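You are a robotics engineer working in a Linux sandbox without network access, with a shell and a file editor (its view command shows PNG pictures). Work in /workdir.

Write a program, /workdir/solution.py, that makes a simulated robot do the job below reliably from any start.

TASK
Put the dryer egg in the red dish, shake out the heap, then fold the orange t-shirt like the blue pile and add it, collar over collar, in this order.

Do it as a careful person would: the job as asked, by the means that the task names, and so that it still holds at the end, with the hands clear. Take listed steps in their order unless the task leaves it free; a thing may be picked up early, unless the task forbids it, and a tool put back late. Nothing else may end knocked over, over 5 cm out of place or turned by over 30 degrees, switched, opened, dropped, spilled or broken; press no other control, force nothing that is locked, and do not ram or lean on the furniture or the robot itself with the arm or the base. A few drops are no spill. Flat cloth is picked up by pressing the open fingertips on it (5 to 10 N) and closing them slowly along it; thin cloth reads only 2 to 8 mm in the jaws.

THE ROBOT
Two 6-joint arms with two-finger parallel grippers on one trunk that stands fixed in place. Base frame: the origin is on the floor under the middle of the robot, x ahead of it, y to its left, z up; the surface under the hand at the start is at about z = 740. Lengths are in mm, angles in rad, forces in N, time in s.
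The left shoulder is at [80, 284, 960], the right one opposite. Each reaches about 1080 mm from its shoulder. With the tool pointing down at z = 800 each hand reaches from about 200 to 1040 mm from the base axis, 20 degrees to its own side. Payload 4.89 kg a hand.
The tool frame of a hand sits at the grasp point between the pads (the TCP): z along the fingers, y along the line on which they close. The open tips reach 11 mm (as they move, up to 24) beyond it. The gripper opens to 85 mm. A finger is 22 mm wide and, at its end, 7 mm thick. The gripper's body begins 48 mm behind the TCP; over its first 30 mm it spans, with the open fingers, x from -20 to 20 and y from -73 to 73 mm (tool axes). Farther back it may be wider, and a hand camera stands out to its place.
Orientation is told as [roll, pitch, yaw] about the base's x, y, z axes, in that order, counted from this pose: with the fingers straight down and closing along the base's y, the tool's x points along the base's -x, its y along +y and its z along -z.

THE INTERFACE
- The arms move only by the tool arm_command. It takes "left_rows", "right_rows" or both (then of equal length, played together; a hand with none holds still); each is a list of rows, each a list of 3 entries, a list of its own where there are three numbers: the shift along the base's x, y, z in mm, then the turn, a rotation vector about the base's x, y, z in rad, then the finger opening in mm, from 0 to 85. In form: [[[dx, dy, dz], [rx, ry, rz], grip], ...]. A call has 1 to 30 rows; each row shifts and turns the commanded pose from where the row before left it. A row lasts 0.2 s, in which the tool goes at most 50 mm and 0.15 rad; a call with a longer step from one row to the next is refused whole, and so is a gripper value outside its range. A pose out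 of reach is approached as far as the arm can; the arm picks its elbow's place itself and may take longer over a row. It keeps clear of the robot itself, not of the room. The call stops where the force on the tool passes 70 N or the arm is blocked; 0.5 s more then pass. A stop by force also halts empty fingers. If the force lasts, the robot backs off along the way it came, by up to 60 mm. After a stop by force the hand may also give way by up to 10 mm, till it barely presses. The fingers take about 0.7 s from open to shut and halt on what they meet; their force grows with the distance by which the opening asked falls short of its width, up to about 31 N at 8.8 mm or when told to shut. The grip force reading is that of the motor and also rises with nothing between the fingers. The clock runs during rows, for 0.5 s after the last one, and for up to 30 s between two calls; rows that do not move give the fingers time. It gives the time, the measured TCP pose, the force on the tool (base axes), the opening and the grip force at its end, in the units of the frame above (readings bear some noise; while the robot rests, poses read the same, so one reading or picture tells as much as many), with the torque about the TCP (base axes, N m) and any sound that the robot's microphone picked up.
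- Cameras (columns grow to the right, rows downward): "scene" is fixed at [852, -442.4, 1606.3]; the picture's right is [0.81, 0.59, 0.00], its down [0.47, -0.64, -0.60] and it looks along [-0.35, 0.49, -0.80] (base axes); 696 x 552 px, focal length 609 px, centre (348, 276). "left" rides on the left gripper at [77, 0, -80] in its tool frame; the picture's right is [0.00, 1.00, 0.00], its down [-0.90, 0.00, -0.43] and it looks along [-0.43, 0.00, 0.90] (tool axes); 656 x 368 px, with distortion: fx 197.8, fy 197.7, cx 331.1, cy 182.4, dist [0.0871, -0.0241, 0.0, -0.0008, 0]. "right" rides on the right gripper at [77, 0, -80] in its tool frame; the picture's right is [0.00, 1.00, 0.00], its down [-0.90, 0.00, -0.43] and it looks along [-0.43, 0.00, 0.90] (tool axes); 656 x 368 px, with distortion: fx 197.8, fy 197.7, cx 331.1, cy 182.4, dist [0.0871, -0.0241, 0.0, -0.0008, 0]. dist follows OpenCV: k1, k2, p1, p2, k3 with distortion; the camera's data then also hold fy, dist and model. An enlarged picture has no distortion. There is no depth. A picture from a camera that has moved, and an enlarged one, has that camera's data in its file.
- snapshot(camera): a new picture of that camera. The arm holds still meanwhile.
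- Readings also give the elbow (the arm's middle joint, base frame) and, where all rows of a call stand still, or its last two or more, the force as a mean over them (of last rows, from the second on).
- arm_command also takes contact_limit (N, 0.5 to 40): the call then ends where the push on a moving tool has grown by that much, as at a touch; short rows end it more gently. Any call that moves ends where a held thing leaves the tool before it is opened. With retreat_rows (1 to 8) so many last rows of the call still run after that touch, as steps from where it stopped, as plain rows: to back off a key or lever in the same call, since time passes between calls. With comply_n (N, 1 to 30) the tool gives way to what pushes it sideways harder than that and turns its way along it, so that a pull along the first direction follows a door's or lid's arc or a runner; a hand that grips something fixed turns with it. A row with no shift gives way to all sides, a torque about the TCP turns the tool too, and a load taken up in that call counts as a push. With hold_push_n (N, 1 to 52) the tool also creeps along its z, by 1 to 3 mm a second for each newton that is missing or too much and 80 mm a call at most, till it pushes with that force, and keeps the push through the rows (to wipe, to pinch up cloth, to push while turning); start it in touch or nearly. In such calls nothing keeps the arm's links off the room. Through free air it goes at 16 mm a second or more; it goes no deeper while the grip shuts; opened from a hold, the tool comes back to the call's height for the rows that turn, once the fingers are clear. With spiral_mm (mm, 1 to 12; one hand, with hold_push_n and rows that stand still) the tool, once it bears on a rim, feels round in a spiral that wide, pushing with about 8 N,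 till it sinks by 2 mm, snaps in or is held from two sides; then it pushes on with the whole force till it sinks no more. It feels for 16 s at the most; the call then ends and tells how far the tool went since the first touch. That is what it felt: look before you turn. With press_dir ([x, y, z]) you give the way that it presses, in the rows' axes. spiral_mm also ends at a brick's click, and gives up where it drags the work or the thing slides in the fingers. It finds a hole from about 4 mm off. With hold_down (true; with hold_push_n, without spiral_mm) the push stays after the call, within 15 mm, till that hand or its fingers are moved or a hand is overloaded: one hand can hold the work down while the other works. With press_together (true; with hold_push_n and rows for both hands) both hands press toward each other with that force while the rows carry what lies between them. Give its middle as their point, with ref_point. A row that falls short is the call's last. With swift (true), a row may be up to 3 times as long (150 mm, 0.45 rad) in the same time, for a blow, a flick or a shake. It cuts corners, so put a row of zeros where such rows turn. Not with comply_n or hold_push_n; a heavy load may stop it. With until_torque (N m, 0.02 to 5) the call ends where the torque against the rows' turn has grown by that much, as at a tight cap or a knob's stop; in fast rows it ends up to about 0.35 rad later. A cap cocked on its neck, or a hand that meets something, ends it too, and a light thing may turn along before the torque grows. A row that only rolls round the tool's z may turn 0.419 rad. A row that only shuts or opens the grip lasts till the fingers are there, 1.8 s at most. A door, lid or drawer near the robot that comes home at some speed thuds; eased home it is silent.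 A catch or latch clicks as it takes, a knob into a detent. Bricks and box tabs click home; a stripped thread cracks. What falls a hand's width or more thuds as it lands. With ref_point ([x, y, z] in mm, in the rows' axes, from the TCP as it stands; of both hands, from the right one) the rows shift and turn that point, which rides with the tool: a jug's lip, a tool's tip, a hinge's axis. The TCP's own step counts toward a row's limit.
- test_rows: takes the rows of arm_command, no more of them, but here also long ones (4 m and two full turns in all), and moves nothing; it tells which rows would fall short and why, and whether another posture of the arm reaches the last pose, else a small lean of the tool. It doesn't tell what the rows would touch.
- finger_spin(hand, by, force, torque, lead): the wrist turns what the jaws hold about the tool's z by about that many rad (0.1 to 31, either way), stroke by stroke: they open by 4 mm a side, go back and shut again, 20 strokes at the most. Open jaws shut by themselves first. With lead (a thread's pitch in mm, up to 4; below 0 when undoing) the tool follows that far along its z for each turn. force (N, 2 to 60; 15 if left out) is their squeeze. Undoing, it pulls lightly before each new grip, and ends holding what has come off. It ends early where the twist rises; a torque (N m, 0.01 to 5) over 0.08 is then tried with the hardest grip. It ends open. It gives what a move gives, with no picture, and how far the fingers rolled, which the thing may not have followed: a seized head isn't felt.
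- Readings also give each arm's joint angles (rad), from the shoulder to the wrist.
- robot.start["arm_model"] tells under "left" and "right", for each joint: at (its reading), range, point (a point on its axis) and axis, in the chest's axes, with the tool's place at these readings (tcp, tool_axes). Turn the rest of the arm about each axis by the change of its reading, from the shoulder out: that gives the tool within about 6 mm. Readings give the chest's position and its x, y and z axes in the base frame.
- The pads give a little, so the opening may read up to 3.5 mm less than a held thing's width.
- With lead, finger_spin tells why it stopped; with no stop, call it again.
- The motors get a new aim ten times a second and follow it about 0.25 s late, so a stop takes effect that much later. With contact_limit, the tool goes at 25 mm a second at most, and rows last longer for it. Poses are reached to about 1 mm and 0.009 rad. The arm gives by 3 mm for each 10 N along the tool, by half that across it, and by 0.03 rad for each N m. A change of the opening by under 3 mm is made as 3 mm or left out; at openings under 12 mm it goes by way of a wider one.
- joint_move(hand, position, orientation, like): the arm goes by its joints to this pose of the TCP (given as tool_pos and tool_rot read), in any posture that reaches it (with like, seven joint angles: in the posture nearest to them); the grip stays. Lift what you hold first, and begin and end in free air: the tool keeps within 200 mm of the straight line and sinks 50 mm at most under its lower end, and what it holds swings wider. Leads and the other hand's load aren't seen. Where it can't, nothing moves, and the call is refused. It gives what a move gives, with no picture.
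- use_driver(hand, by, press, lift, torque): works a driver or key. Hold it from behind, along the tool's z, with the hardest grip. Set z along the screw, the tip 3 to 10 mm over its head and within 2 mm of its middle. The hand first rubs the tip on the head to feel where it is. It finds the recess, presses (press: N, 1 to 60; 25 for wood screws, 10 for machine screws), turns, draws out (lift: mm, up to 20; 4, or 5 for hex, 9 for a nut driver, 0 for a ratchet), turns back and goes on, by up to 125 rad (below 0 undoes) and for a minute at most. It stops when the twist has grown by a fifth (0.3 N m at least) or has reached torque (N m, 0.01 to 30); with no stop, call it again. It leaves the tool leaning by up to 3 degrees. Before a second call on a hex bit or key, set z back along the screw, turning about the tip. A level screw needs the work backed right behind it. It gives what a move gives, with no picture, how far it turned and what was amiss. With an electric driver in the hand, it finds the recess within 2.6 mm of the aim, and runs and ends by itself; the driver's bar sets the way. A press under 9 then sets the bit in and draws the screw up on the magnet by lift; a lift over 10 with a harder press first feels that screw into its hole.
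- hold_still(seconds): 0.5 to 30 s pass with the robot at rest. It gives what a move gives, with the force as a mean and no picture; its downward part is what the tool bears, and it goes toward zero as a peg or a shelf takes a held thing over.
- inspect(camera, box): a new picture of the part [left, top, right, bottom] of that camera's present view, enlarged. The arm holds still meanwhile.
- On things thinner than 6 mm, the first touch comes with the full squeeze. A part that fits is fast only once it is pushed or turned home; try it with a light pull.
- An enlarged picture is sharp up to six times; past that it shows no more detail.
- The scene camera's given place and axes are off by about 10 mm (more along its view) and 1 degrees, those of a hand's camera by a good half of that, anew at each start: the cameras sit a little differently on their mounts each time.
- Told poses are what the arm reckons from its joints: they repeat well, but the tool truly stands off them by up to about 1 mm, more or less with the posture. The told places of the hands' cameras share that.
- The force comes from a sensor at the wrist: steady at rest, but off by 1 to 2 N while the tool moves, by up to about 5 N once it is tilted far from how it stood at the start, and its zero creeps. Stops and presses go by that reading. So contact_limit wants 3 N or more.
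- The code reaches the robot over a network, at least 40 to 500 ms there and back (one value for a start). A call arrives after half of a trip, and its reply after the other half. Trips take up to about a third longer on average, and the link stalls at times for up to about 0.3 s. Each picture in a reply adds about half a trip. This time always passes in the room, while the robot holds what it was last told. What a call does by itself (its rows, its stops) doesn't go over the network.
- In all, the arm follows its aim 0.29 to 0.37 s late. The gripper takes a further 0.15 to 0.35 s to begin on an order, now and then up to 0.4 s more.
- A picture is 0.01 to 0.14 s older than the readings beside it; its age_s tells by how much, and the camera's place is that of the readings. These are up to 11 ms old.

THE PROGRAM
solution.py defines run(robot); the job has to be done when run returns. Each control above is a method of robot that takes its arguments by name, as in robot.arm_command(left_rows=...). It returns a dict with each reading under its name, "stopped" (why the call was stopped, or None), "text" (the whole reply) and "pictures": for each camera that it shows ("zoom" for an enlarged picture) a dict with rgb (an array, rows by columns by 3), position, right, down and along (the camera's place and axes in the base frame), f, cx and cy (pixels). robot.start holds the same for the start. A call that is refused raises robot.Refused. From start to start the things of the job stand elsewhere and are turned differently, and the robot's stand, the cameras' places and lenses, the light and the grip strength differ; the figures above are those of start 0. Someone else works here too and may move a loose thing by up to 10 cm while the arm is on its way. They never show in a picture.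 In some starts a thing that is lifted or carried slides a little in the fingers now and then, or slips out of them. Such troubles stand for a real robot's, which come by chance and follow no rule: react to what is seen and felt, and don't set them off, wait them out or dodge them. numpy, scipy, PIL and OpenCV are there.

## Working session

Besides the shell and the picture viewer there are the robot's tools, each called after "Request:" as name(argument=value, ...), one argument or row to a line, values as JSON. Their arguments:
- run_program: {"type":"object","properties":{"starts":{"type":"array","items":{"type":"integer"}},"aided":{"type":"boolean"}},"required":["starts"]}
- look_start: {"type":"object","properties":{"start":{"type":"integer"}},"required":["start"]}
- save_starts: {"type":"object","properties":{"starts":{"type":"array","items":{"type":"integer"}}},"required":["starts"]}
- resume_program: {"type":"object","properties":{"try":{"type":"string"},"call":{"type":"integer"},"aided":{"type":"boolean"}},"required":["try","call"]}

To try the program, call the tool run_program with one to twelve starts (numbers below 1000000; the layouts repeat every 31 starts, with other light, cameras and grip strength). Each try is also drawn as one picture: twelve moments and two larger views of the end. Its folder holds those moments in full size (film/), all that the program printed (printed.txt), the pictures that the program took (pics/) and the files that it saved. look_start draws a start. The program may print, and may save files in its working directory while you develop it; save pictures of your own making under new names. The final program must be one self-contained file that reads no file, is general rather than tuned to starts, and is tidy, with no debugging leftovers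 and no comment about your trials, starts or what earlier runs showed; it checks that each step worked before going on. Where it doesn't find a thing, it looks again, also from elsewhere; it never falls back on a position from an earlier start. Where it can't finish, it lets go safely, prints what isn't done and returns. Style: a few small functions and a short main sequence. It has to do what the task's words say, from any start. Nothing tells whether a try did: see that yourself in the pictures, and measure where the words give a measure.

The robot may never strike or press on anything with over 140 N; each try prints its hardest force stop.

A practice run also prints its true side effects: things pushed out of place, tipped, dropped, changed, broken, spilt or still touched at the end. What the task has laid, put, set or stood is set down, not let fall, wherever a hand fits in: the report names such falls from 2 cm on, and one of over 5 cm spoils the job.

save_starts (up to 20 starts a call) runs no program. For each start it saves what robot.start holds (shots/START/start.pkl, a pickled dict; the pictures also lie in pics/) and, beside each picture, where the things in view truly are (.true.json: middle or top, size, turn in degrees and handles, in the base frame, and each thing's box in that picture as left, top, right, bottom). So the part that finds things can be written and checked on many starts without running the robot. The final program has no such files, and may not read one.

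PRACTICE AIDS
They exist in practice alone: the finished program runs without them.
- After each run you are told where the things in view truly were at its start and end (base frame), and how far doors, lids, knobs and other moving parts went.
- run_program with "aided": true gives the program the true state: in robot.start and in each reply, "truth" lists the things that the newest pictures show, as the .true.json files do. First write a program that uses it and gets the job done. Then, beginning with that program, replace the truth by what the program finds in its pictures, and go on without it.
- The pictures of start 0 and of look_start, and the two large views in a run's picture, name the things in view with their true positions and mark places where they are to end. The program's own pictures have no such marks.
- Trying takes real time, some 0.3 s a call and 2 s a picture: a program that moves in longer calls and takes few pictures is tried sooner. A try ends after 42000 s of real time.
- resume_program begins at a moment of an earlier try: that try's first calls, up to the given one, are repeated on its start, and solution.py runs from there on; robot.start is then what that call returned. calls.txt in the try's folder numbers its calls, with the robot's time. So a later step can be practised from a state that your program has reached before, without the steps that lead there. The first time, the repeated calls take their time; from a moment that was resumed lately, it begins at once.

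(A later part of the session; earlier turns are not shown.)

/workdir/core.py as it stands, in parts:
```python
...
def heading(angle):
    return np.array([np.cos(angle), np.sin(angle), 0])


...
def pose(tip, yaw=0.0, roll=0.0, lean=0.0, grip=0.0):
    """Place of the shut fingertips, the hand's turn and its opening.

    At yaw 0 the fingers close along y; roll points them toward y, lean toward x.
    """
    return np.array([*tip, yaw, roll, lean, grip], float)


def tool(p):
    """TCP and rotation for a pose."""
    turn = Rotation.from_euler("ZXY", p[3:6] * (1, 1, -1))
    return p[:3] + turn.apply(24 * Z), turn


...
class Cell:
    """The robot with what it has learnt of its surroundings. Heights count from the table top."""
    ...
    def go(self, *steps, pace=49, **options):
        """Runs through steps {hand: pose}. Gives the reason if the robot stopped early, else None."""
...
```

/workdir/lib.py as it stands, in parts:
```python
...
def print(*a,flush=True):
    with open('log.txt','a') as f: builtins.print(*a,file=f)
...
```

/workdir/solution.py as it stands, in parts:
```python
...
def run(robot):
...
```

View /workdir/tmp/v.png

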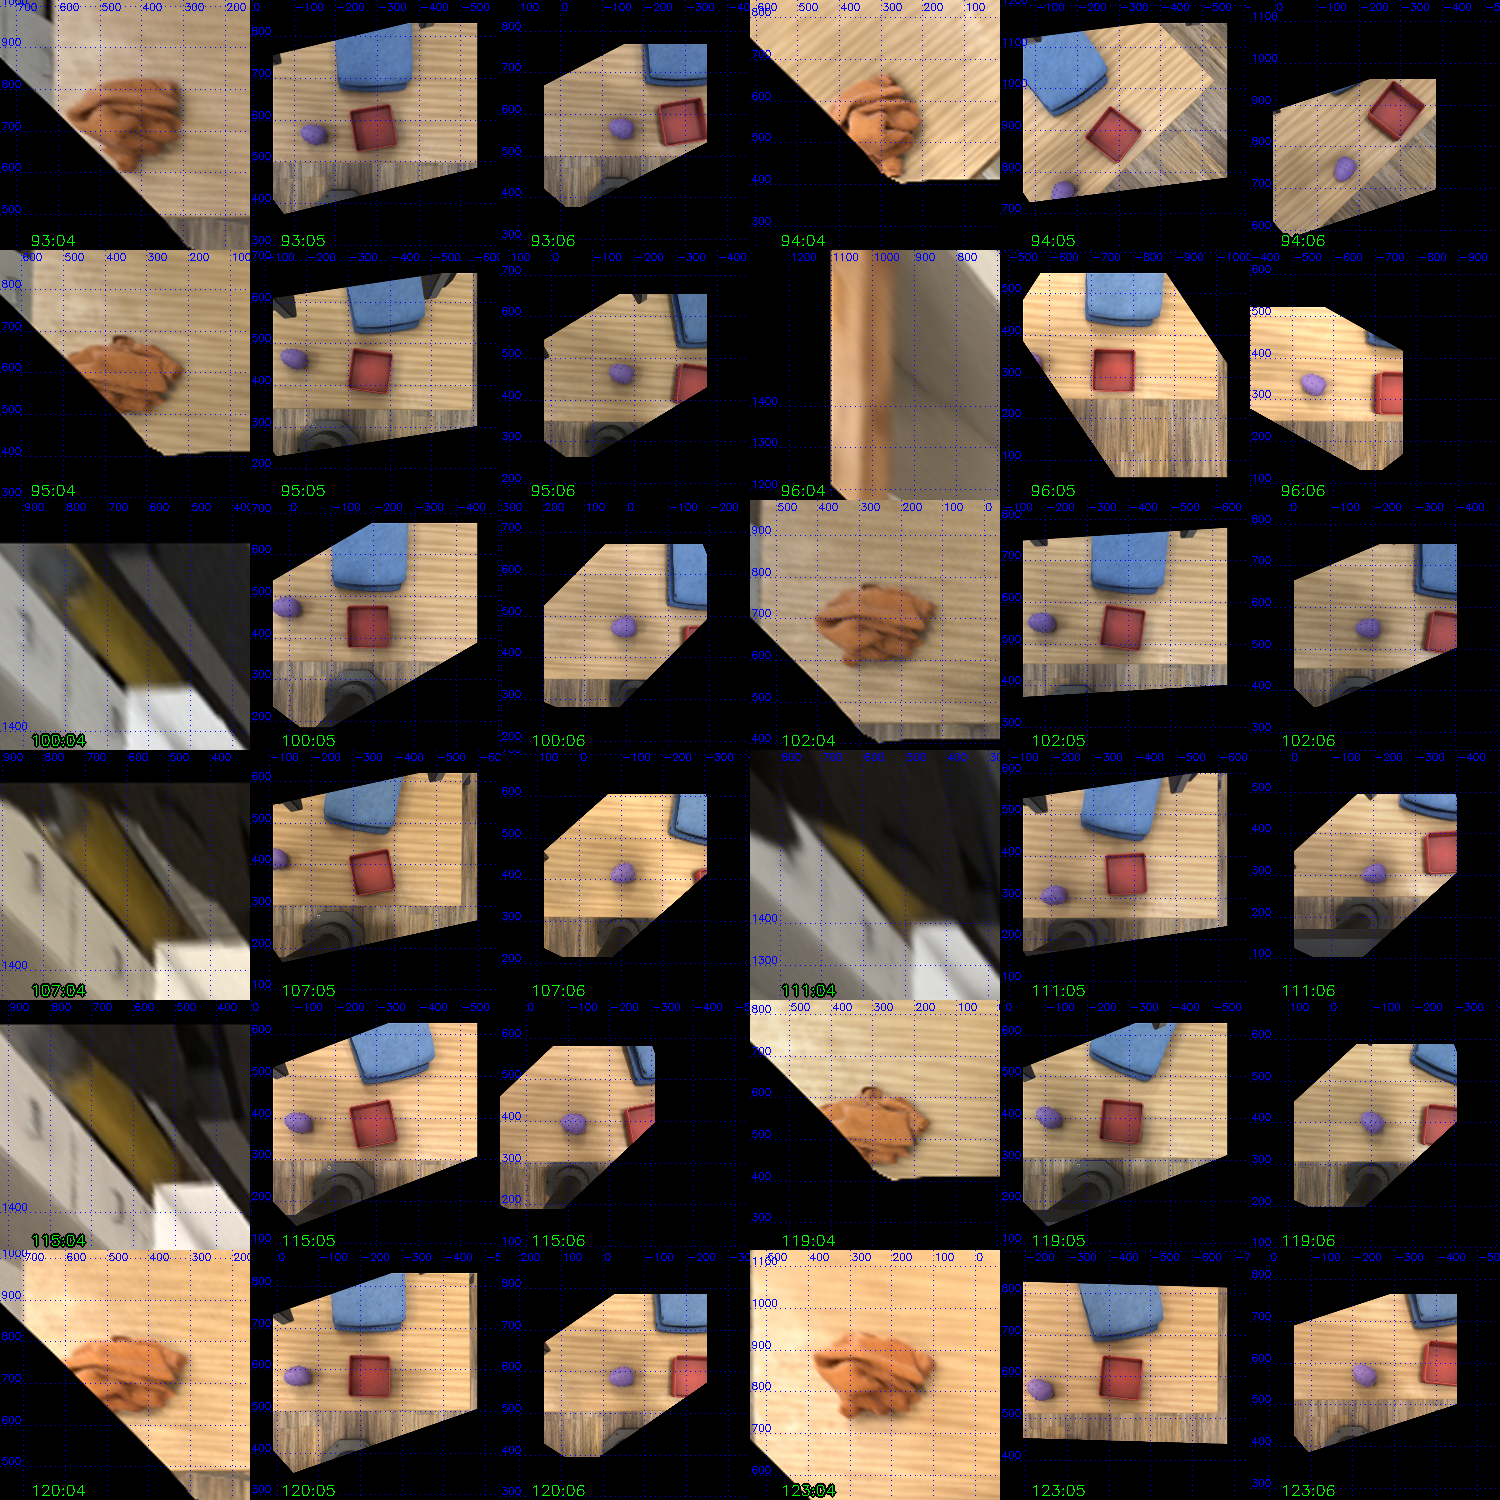

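```bash
cd /workdir; python mont2.py '016_*' 9,10,11 240 600 6
```

```text
(no output)
```

View /workdir/tmp/v.png

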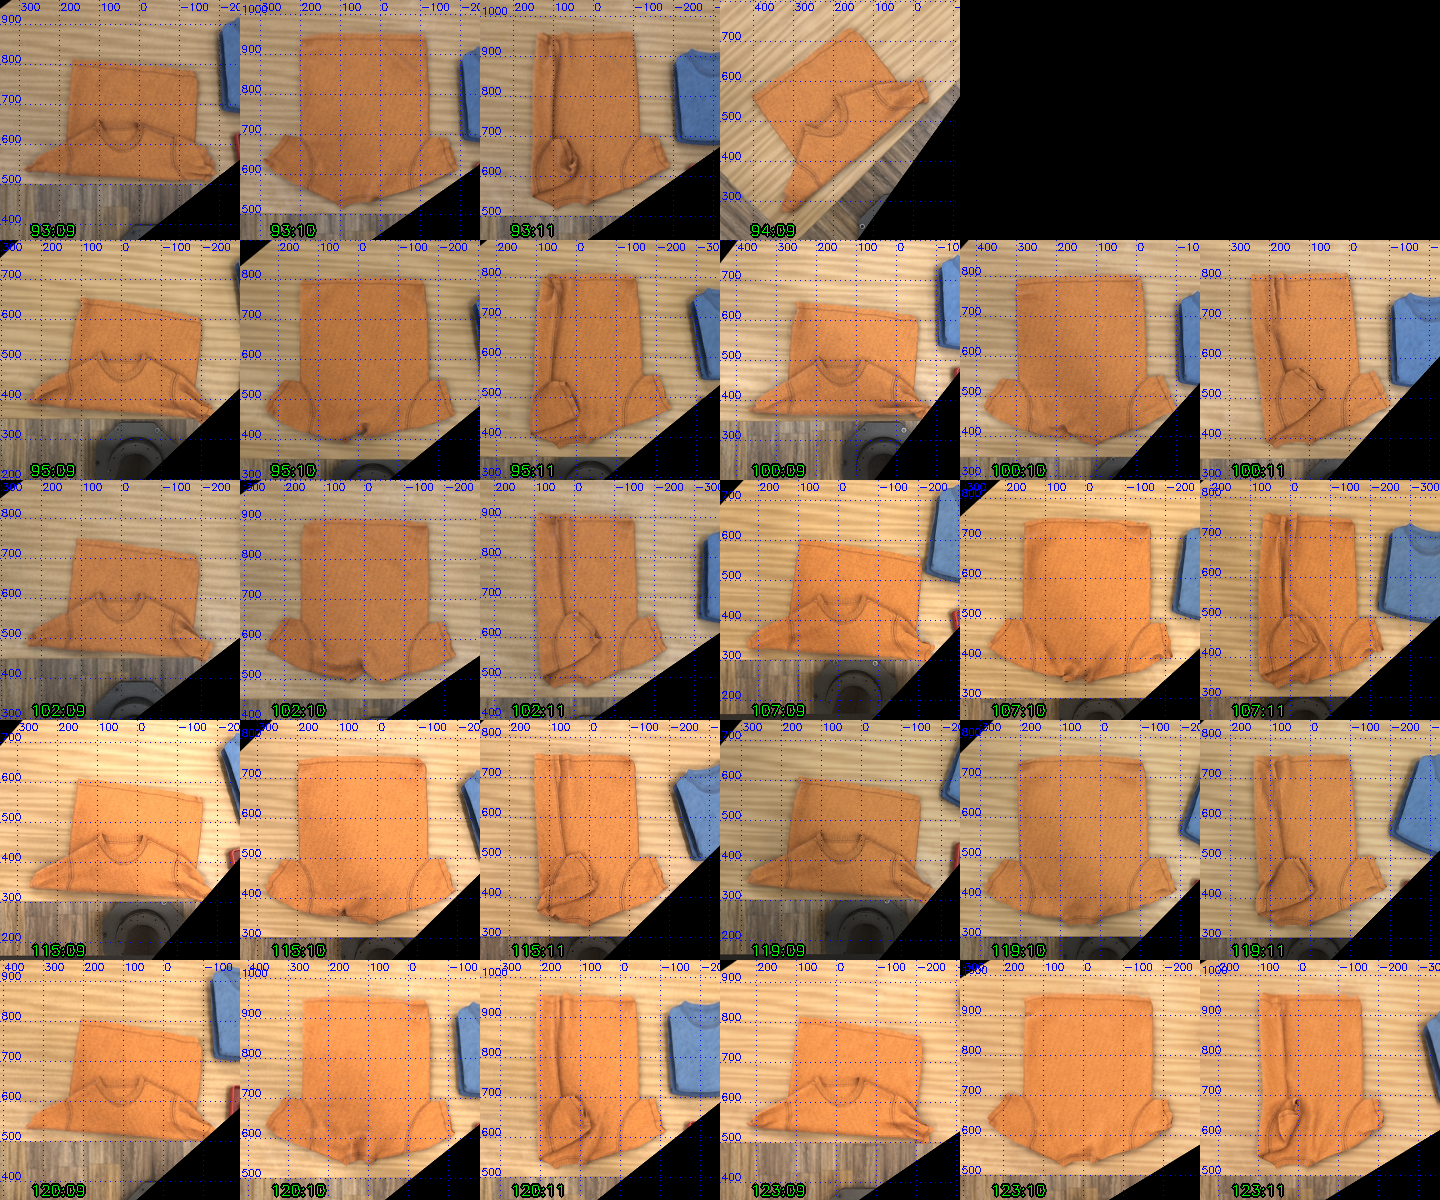

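```bash
cd /workdir; python - <<'E'
import sys,glob,cv2,numpy as np,pickle,subprocess
ims=[]
for cols,span in(('12',480),('14',330),('15',330)):
    rows=[]
    for S in (93,95,102,107,115,119,120,123):
        subprocess.run(['python','mont2.py',f'016_start{S}',cols,'190' if 0 else '330',str(span)]); rows.append(cv2.imread('tmp/v.png'))
    ims.append(rows)
ims[0]=[i[:,55:275] for i in ims[0]]
T=[np.hstack([a,b[:,35:295],c[:,35:295]]) for a,b,c in zip(*ims)]
cv2.imwrite('tmp/v.png',np.vstack([np.hstack(T[i:i+2]) for i in range(0,8,2)]))
E
```

```text
(no output)
```

View /workdir/tmp/v.png

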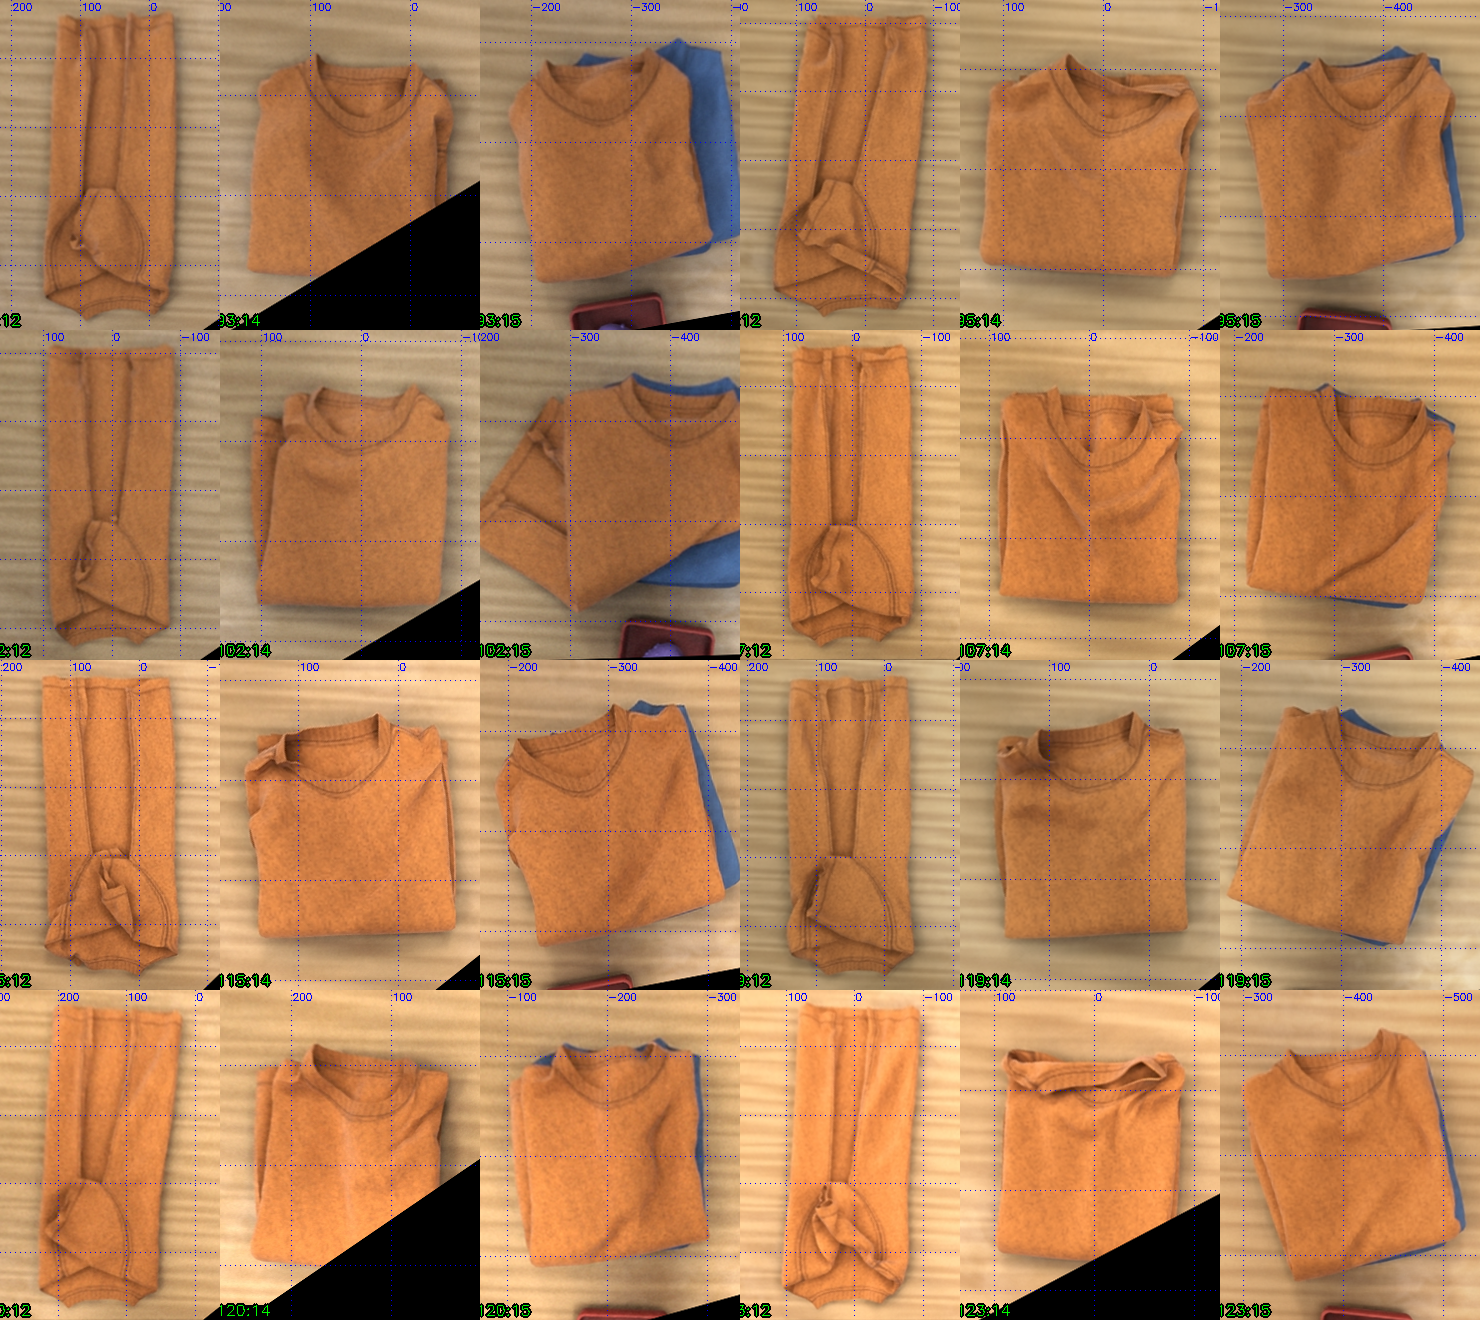

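```bash
cd /workdir; for S in 93 95 102 107 119 120 123; do echo "== $S"; grep -E "add_to_pile|fold<fold_in_half" runs/016_start$S/log.txt | grep -v -e photograph -e travel| sed 's/<fold<fold_in_half//; s/<add_to_pile//' | awk '{print}' | grep -E "w[0-9]\.|w0" | cut -c1-175 | sed -n '1,4p'; done; echo; grep -v "   shirt" runs/016_start96/log.txt | sed -n '24,32p' | cut -c1-330; grep -v "   shirt" runs/016_start111/log.txt | sed -n '16,22p' | cut -c1-330; grep -v "   shirt" runs/016_start100/log.txt | tail -22 | head -8 | cut -c1-200
```

```text
== 93
91 [207.2|1125] pinch L[555 139 768] r[0.02, 0.0, -1.59] w2.0 F[ 2.2 -0.3 16.3] R[547 -17 768] r[-0.0, -0.0, 1.56] w4.0 F[ 1.4  0.  10.7] 
92 [209.8|1160] fold<fold_in_half L[420 141 772] r[0.0, 0.0, -1.59] w2.0 F[ 0.6 -0.4  0.1] R[412 -16 774] r[0.0, 0.0, 1.56] w2.0 F[0.3 0.8 0.1] 
93 [214.6|1211] fold<fold_in_half L[812 136 778] r[-0.35, 0.01, -1.59] w2.0 F[-2.3  0.2  0.6] R[812 -24 780] r[0.18, -0.09, 1.54] w2.0 F[0.1 0.9 0.5] 
106 [235.9|1358] pinch R[714 -27 774] r[0.0, -0.0, -0.07] w4.0 F[ 0.   2.4 13.7] 
== 95
91 [173.5|1031] pinch L[418 119 767] r[0.01, 0.0, -1.64] w4.0 F[ 1.9  0.8 15.4] R[395 -42 767] r[-0.0, 0.0, 1.51] w2.5 F[1.9 0.3 9.6] 
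92 [177.6|1098] fold<fold_in_half L[784  94 778] r[-0.35, -0.0, -1.64] w4.0 F[-0.2  0.4  0.2] R[779 -68 781] r[0.35, 0.0, 1.51] w2.5 F[ 1.7 -0.6  0.5] 
104 [194.8|1217] pinch R[691 -72 772] r[0.01, -0.0, -0.08] w4.0 F[ 0.9  2.1 13.3] 
105 [197.3|1255] add_to_pile R[ 630 -254  850] r[0.0, 0.01, 0.16] w4.0 F[ 0.8  0.3 -0.8] 
== 102
87 [189.4|1177] pinch L[498  77 768] r[0.01, 0.0, -1.59] w5.0 F[ 1.2  0.7 17.7] R[506 -65 767] r[-0.01, -0.0, 1.55] w4.7 F[ 1.4  1.5 13.4] 
88 [191.5|1215] fold<fold_in_half L[432  79 772] r[-0.01, 0.0, -1.59] w3.6 F[0.5 0.4 0.3] R[441 -64 773] r[0.0, 0.0, 1.55] w4.7 F[-0.1  0.9 -0.3] 
89 [195.9|1280] fold<fold_in_half L[826  72 778] r[-0.26, -0.03, -1.58] w3.6 F[-1.2  0.2  3.2] R[819 -72 779] r[0.26, -0.04, 1.55] w4.7 F[-0.9  1.  -0.3] 
102 [216.7|1413] pinch R[742 -74 771] r[0.01, -0.0, 0.0] w4.3 F[-0.9  2.4 13.3] 
== 107
91 [180.4|1156] pinch L[355  78 768] r[0.01, 0.01, -1.58] w2.6 F[ 2.3 -0.3 15.7] R[360 -71 768] r[-0.0, -0.0, 1.56] w3.8 F[ 0.1 -1.  12. ] 
92 [184.6|1212] fold<fold_in_half L[731  74 777] r[-0.35, 0.0, -1.58] w1.9 F[-1.3 -0.3  0.6] R[718 -77 781] r[0.35, 0.0, 1.56] w3.5 F[0.3 0.3 0. ] 
104 [202.9|1338] pinch R[633 -80 770] r[0.0, -0.01, -0.03] w4.8 F[ 0.2  0.  10.7] 
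105 [204.9|1365] add_to_pile R[ 618 -181  851] r[0.0, -0.0, -0.16] w4.5 F[ 0.4 -0.2 -0.6] 
== 119
89 [196.6|1224] pinch L[367 124 768] r[0.01, 0.0, -1.55] w2.8 F[ 3.8 -0.5 17.2] R[361 -25 768] r[-0.01, -0.0, 1.59] w3.8 F[ 0.6 -0.3 12.7] 
90 [201.0|1286] fold<fold_in_half L[723 134 777] r[-0.35, 0.0, -1.55] w2.4 F[-1.8 -0.5  1.3] R[734 -17 780] r[0.35, -0.0, 1.6] w3.5 F[-0.8  0.1  1.2] 
103 [224.0|1430] pinch R[653 -26 772] r[0.01, 0.0, 0.06] w5.9 F[-1.   1.7 11.7] 
104 [226.6|1465] add_to_pile R[ 667 -186  850] r[0.0, 0.0, -0.36] w5.6 F[-0.7  0.2 -0.9] 
== 120
87 [203.1|1204] pinch L[551 217 767] r[0.01, 0.0, -1.63] w3.6 F[ 2.9 -1.2 15.9] R[546  71 768] r[-0.0, -0.0, 1.51] w3.3 F[-0.9 -1.  12.1] 
88 [205.2|1238] fold<fold_in_half L[408 225 772] r[0.0, 0.0, -1.63] w3.3 F[ 0.6 -0.5  0.1] R[405  79 775] r[0.0, 0.0, 1.51] w3.3 F[-0.1  0.7 -1.3] 
89 [209.9|1303] fold<fold_in_half L[795 203 778] r[-0.34, 0.0, -1.63] w3.3 F[-1.1  0.5  2.4] R[781  54 782] r[0.19, -0.12, 1.49] w3.3 F[-1.1  1.1  0.7] 
102 [233.9|1463] pinch R[694  62 773] r[0.01, -0.01, -0.09] w5.3 F[ 0.6  2.6 13.2] 
== 123
94 [197.7|1122] pinch L[550  91 767] r[0.0, -0.0, -1.63] w2.4 F[ 2.1 -1.3  9.3] R[553 -60 768] r[-0.0, 0.0, 1.5] w4.3 F[ 1.7 -0.1  9.7] 
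95 [199.3|1151] fold<fold_in_half L[434  99 774] r[-0.0, 0.0, -1.63] w2.4 F[-0.1  0.4 -0.2] R[436 -53 774] r[0.0, 0.0, 1.5] w4.1 F[ 0.  -0.1 -0.3] 
96 [203.7|1207] fold<fold_in_half L[826  76 780] r[-0.26, -0.03, -1.62] w2.4 F[-0.3 -0.2  1.2] R[811 -77 781] r[0.26, -0.05, 1.49] w4.1 F[-1.2  0.2  1.3] 
108 [224.4|1336] pinch R[728 -75 772] r[0.01, -0.01, -0.04] w4.8 F[ 0.8  3.  15.4] 

37 [63.4|62] pinch<draw_out R[ 479 -249 1057] r[0.0, 0.0, 0.39] w40.7 F[-0.7 -0.3  0.2]  right hand out of reach, approached as far as the arm can: row 1 (row 1: joint 2 at its end (1 is at the shoulder); short by 45.0 mm and 0.105 rad)
Traceback (most recent call last):
  File "solution.py", line 25, in run
    cloth=c.find(SHIRT,pl[SHIRT]+3*Z,450); draw_out(c,cloth)
                                           ~~~~~~~~^^^^^^^^^
  File "/workdir/core.py", line 487, in draw_out
    cell.pinch({hand: (start, yaw)}, 40)
    ~~~~~~~~~~^^^^^^^^^^^^^^^^^^^^^^^^^^
  File "/workdir/core.py", line 307, in pinch
27 [55.1|55] travel<photograph<calibrate L[ 330  580 1064] r[0.0, -0.0, -0.8] w85.1 F[-0.3  0.2 -0.2] R[ 284 -520 1086] r[0.0, -0.3, 0.13] w84.8 F[-0.3  1.  -0.6] 
29 [57.3|58] travel<photograph<near_edge<choose_work_area L[ 330  580 1064] r[0.0, -0.0, -0.8] w85.1 F[-0.4 -0.1  0.1] R[ 286 -490 1084] r[0.0, -0.28, 0.13] w84.8 F[-1.   0.8 -0.1]  right hand out of reach, approached as far as the arm can: row 1 (row 1: the arm would meet the robot's body; short by 18.0 mm and 0.017 rad)
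30 [58.7|59] photograph<near_edge<choose_work_area L[ 330  580 1064] r[0.0, -0.0, -0.8] w85.1 F[-0.1 -0.2  0. ] 
31 [60.0|60] photograph<near_edge<choose_work_area R[ 286 -490 1084] r[0.0, -0.28, 0.13] w84.8 F[-0.6  0.9 -0.3]  right hand out of reach, approached as far as the arm can: row 1 (row 1: the arm would meet the robot's body; short by 45.0 mm and 0.035 rad)
area [193.3  -0.5   0. ] -0.3328941569278207
33 [62.1|62] travel<photograph<find L[ 330  580 1064] r[0.0, -0.0, -0.8] w85.1 F[-0.2  0.1 -0.1] R[ 286 -490 1084] r[0.0, -0.28, 0.13] w84.8 F[-0.7  0.7  0. ]  right hand out of reach, approached as far as the arm can: row 1 (row 1: the arm would meet the robot's body; short by 45.0 mm and 0.052 rad)
34 [63.5|63] photograph<find L[ 331  580 1064] r[0.0, -0.0, -0.8] w85.1 F[-0.6  0.1 -0.1] 
Traceback (most recent call last):
  File "solution.py", line 28, in run
    fold_sides(c,90,**v[1]); fold_in_half(c,200)
    ~~~~~~~~~~^^^^^^^^^^^^^
  File "/workdir/core.py", line 566, in fold_sides
    fold(cell, edges, hem + half * outward, outward, drop=8 if side == 1 else 12,
    ~~~~^^^^^^^^^^^^^^^^^^^^^^^^^^^^^^^^^^^^^^^^^^^^^^^^^^^^^^^^^^^^^^^^^^^^^^^^^
```

```bash
cd /workdir; python - <<'E'
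import cv2,glob,numpy as np
ims=[]
for S in (120,119,107,95):
    f=sorted(glob.glob(f'runs/016_start{S}/pics/*zoom*.png')); im=cv2.imread(f[-1]); ims.append(im[::-1,::-1][20:340,100:560])
f=sorted(glob.glob(f'runs/016_start120/pics/*zoom*.png')); a=cv2.imread(f[-4])[::-1,::-1][20:340,100:560]
f=sorted(glob.glob(f'runs/016_start120/pics/*scene*.png')); b=cv2.imread(f[-1])[230:550,230:690]
cv2.imwrite('tmp/v.png',np.vstack([np.hstack(ims[:2]+[a]),np.hstack(ims[2:]+[b])]))
E
```

```text
(no output)
```

View /workdir/tmp/v.png

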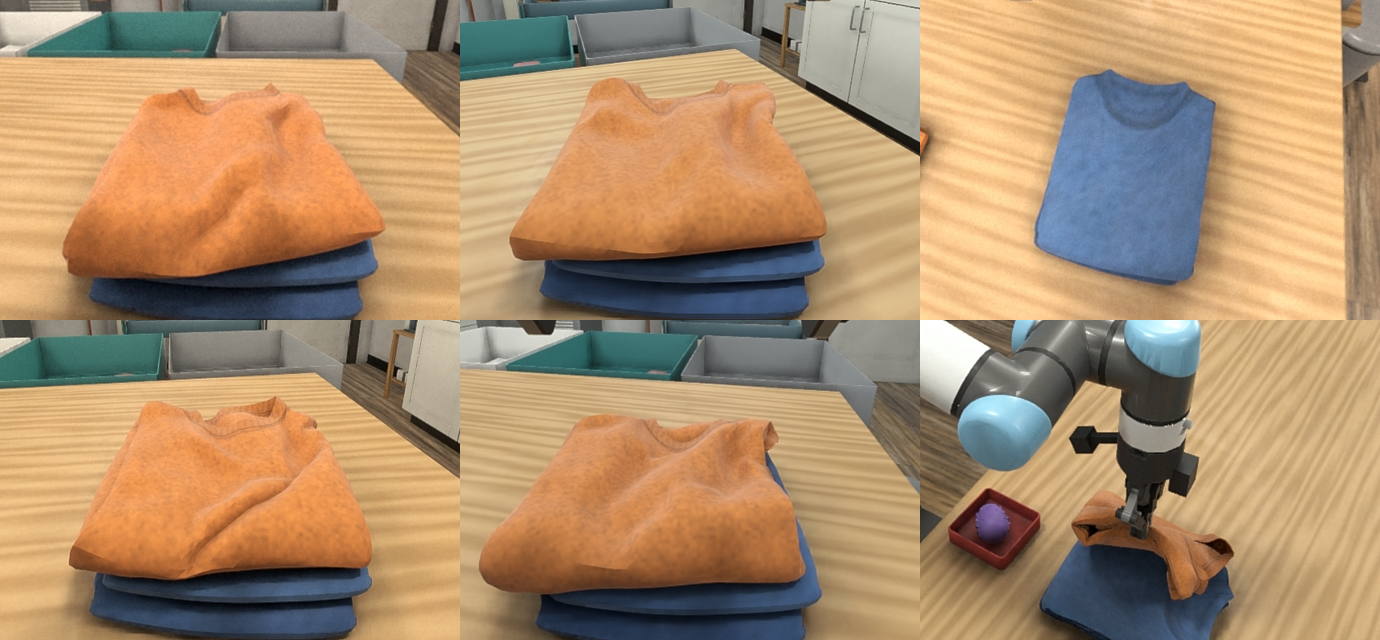

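```bash
cd /workdir; cp solution.py tmp/sol_016.py; cat > solution.py <<'E'
import sys,re; sys.path.insert(0,'/workdir')
from core import *
def run(robot):
    print([(j['range']) for j in robot.start['arm_model']['right']['joints']] if 'joints' in robot.start['arm_model']['right'] else robot.start['arm_model']['right'])
    c=Cell(robot); c.go(dict(left=pose((500,580,300),grip=85),right=pose((560,-420,300),grip=85)))
    for yaw,lean in((0.3,0),(1.57,0),(0,0.4)):
      for az in(-60,-20,15,45,75):
        out=[]
        for z in(0,130,260,400,520):
            P=[c.aim['right']]+[pose(np.array([60,-420,z])+r*heading(np.radians(az)),yaw+(lean>0)*np.radians(az),0,lean) for r in np.arange(560,150,-15)]
            T=[tool(p) for p in P]; rows=[[(b-a).tolist(),(s*r.inv()).as_rotvec().tolist(),40] for (a,r),(b,s) in zip(T,T[1:])]
            t=robot.test_rows(right_rows=rows)['text']; m=re.search(r'row (\d+): ([^;]*)',t)
            out.append(f"z{z}:{560-15*(int(m[1])-1)} {m[2][-22:] if 'joint' not in m[2] else m[2][:7]}" if m else f'z{z}:ok')
        print(yaw,lean,az,*out,sep=' | ')
    print(t)
E
```

```text
(no output)
```

Request:
run_program(
  starts=[96],
  aided=true,
)

```text
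start 96: the program ran to its end; ended at 20 s after 76 calls; force stops 0; side effects: none; picture: runs/017_start96/film.png
truly, at the start (base frame, mm): dryer egg middle [341.0, -550.0, 761.0], turned 143.0 degrees; egg dish top [319.0, -754.0, 745.0], turned -91.0 degrees; orange t-shirt middle [510.0, -157.0, 771.0], its own corners (two of the hem, then the upper outer ends) [[482.0, -175.0, 748.0], [508.0, -176.0, 741.0], [586.0, -228.0, 741.0], [462.0, -66.0, 742.0]], the middle of its top edge [549.0, -131.0, 742.0], 21% lying open; red dish middle [319.0, -754.0, 755.0], turned -91.0 degrees; folded blue t-shirt middle [551.0, -780.0, 771.0], turned -92.0 degrees; folded blue t-shirt middle [549.0, -779.0, 750.0], turned -95.0 degrees
truly, at the end (base frame, mm): dryer egg middle [341.0, -550.0, 761.0], turned 143.0 degrees; egg dish top [319.0, -754.0, 745.0], turned -91.0 degrees; orange t-shirt middle [510.0, -157.0, 771.0], its own corners (two of the hem, then the upper outer ends) [[482.0, -175.0, 748.0], [508.0, -176.0, 741.0], [586.0, -228.0, 741.0], [462.0, -66.0, 742.0]], the middle of its top edge [549.0, -131.0, 742.0], 21% lying open
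0:260  meet the robot's body | z130:200  meet the robot's body | z260:155  meet the robot's body | z400:ok | z520:ok
0.3 | 0 | -20 | z0:260  meet the robot's body | z130:200  meet the robot's body | z260:185  meet the robot's body | z400:ok | z520:ok
0.3 | 0 | 15 | z0:260  meet the robot's body | z130:185  meet the robot's body | z260:170  meet the robot's body | z400:155  meet the robot's body | z520:ok
0.3 | 0 | 45 | z0:260  meet the robot's body | z130:215  meet the robot's body | z260:155  meet the robot's body | z400:ok | z520:ok
0.3 | 0 | 75 | z0:515  meet the robot's body | z130:200  meet the robot's body | z260:ok | z400:ok | z520:ok
1.57 | 0 | -60 | z0:290 joint 6 | z130:290 joint 6 | z260:290 joint 6 | z400:290 joint 6 | z520:290 joint 6
1.57 | 0 | -20 | z0:260  meet the robot's body | z130:185  meet the robot's body | z260:185  meet the robot's body | z400:ok | z520:ok
1.57 | 0 | 15 | z0:260  meet the robot's body | z130:200  meet the robot's body | z260:170  meet the robot's body | z400:155  meet the robot's body | z520:ok
1.57 | 0 | 45 | z0:260  meet the robot's body | z130:200  meet the robot's body | z260:170  meet the robot's body | z400:ok | z520:ok
1.57 | 0 | 75 | z0:560  meet the robot's body | z130:185  meet the robot's body | z260:170  meet the robot's body | z400:ok | z520:ok
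0 | 0.4 | -60 | z0:365  meet the robot's body | z130:320  meet the robot's body | z260:230 pose from this posture | z400:230 pose from this posture | z520:230 pose from this posture
0 | 0.4 | -20 | z0:365  meet the robot's body | z130:320  meet the robot's body | z260:290  meet the robot's body | z400:275  meet the robot's body | z520:230 pose from this posture
0 | 0.4 | 15 | z0:365  meet the robot's body | z130:320  meet the robot's body | z260:275  meet the robot's body | z400:260  meet the robot's body | z520:230 pose from this posture
0 | 0.4 | 45 | z0:365  meet the robot's body | z130:320  meet the robot's body | z260:230  meet the robot's body | z400:230  meet the robot's body | z520:230  meet the robot's body
0 | 0.4 | 75 | z0:560  meet the robot's body | z130:320  meet the robot's body | z260:230 pose from this posture | z400:230 pose from this posture | z520:230 pose from this posture
right hand would fall short: row 23, 24, 25, 26, 27, 28 (row 23: the arm can't take that pose from this posture; short by 8.0 mm and 0.0 rad; no clear posture reaches the last pose from here; it does with the tool turned by [-0.122, -0.471, -0.209] rad about the base axes)
```

```bash
cd /workdir; grep -v "   shirt" runs/016_start100/log.txt | grep -B7 Traceback | cut -c1-200; grep -E "^(2[5-9]|3[0-7])\b" runs/016_start96/calls.txt | cut -c1-200 | head -5
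```

```text
74 [152.4|841] travel<pinch<fold<fold_sides L[798   6 893] r[-0.0, 0.0, 0.02] w42.0 F[-0.3  0.1  0.2] R[526 -76 893] r[0.0, -0.0, 0.48] w42.0 F[-0.1  0.   0. ] 
75 [154.6|843] pinch<fold<fold_sides L[799   7 789] r[-0.0, 0.0, 0.02] w42.0 F[-0.4 -0.1  0.6] R[527 -77 788] r[0.0, 0.0, 0.48] w42.0 F[-0.6  0.8  0.6] 
76 [156.6|864] pinch<fold<fold_sides L[798   6 765] r[0.0, 0.0, 0.02] w42.0 F[ 0.1 -0.8  3. ] R[529 -79 774] r[-0.03, -0.0, 0.48] w45.9 F[ 1.6 -5.3 24.4] 
77 [157.5|878] pinch<fold<fold_sides L[798   6 765] r[0.0, 0.0, 0.02] w42.0 F[-0.5 -0.7  4. ] R[530 -78 774] r[-0.02, -0.01, 0.48] w45.6 F[ 4.  -2.5 16. ] 
78 [158.4|891] pinch<fold<fold_sides L[800   6 765] r[0.0, 0.0, 0.02] w42.3 F[-1.5 -0.4  5.8] R[528 -77 776] r[-0.02, -0.0, 0.48] w44.5 F[ 0.5 -2.3 14.6] 
79 [159.3|904] pinch<fold<fold_sides L[799   6 764] r[0.0, 0.0, 0.02] w42.3 F[-1.2 -0.3  6.2] R[528 -77 776] r[-0.01, -0.0, 0.48] w43.1 F[-0.3  0.9 10.5] 
80 [161.0|926] pinch<fold<fold_sides L[800   7 766] r[0.0, -0.0, 0.02] w2.5 F[-0.2  1.8  9.9] R[527 -77 772] r[0.0, 0.0, 0.48] w0.0 F[-0.2  0.4  0.3] 
Traceback (most recent call last):
25 45.5 s arm_command
26 45.8 s inspect
27 49.6 s arm_command
28 49.8 s inspect
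29 53.7 s arm_command
```

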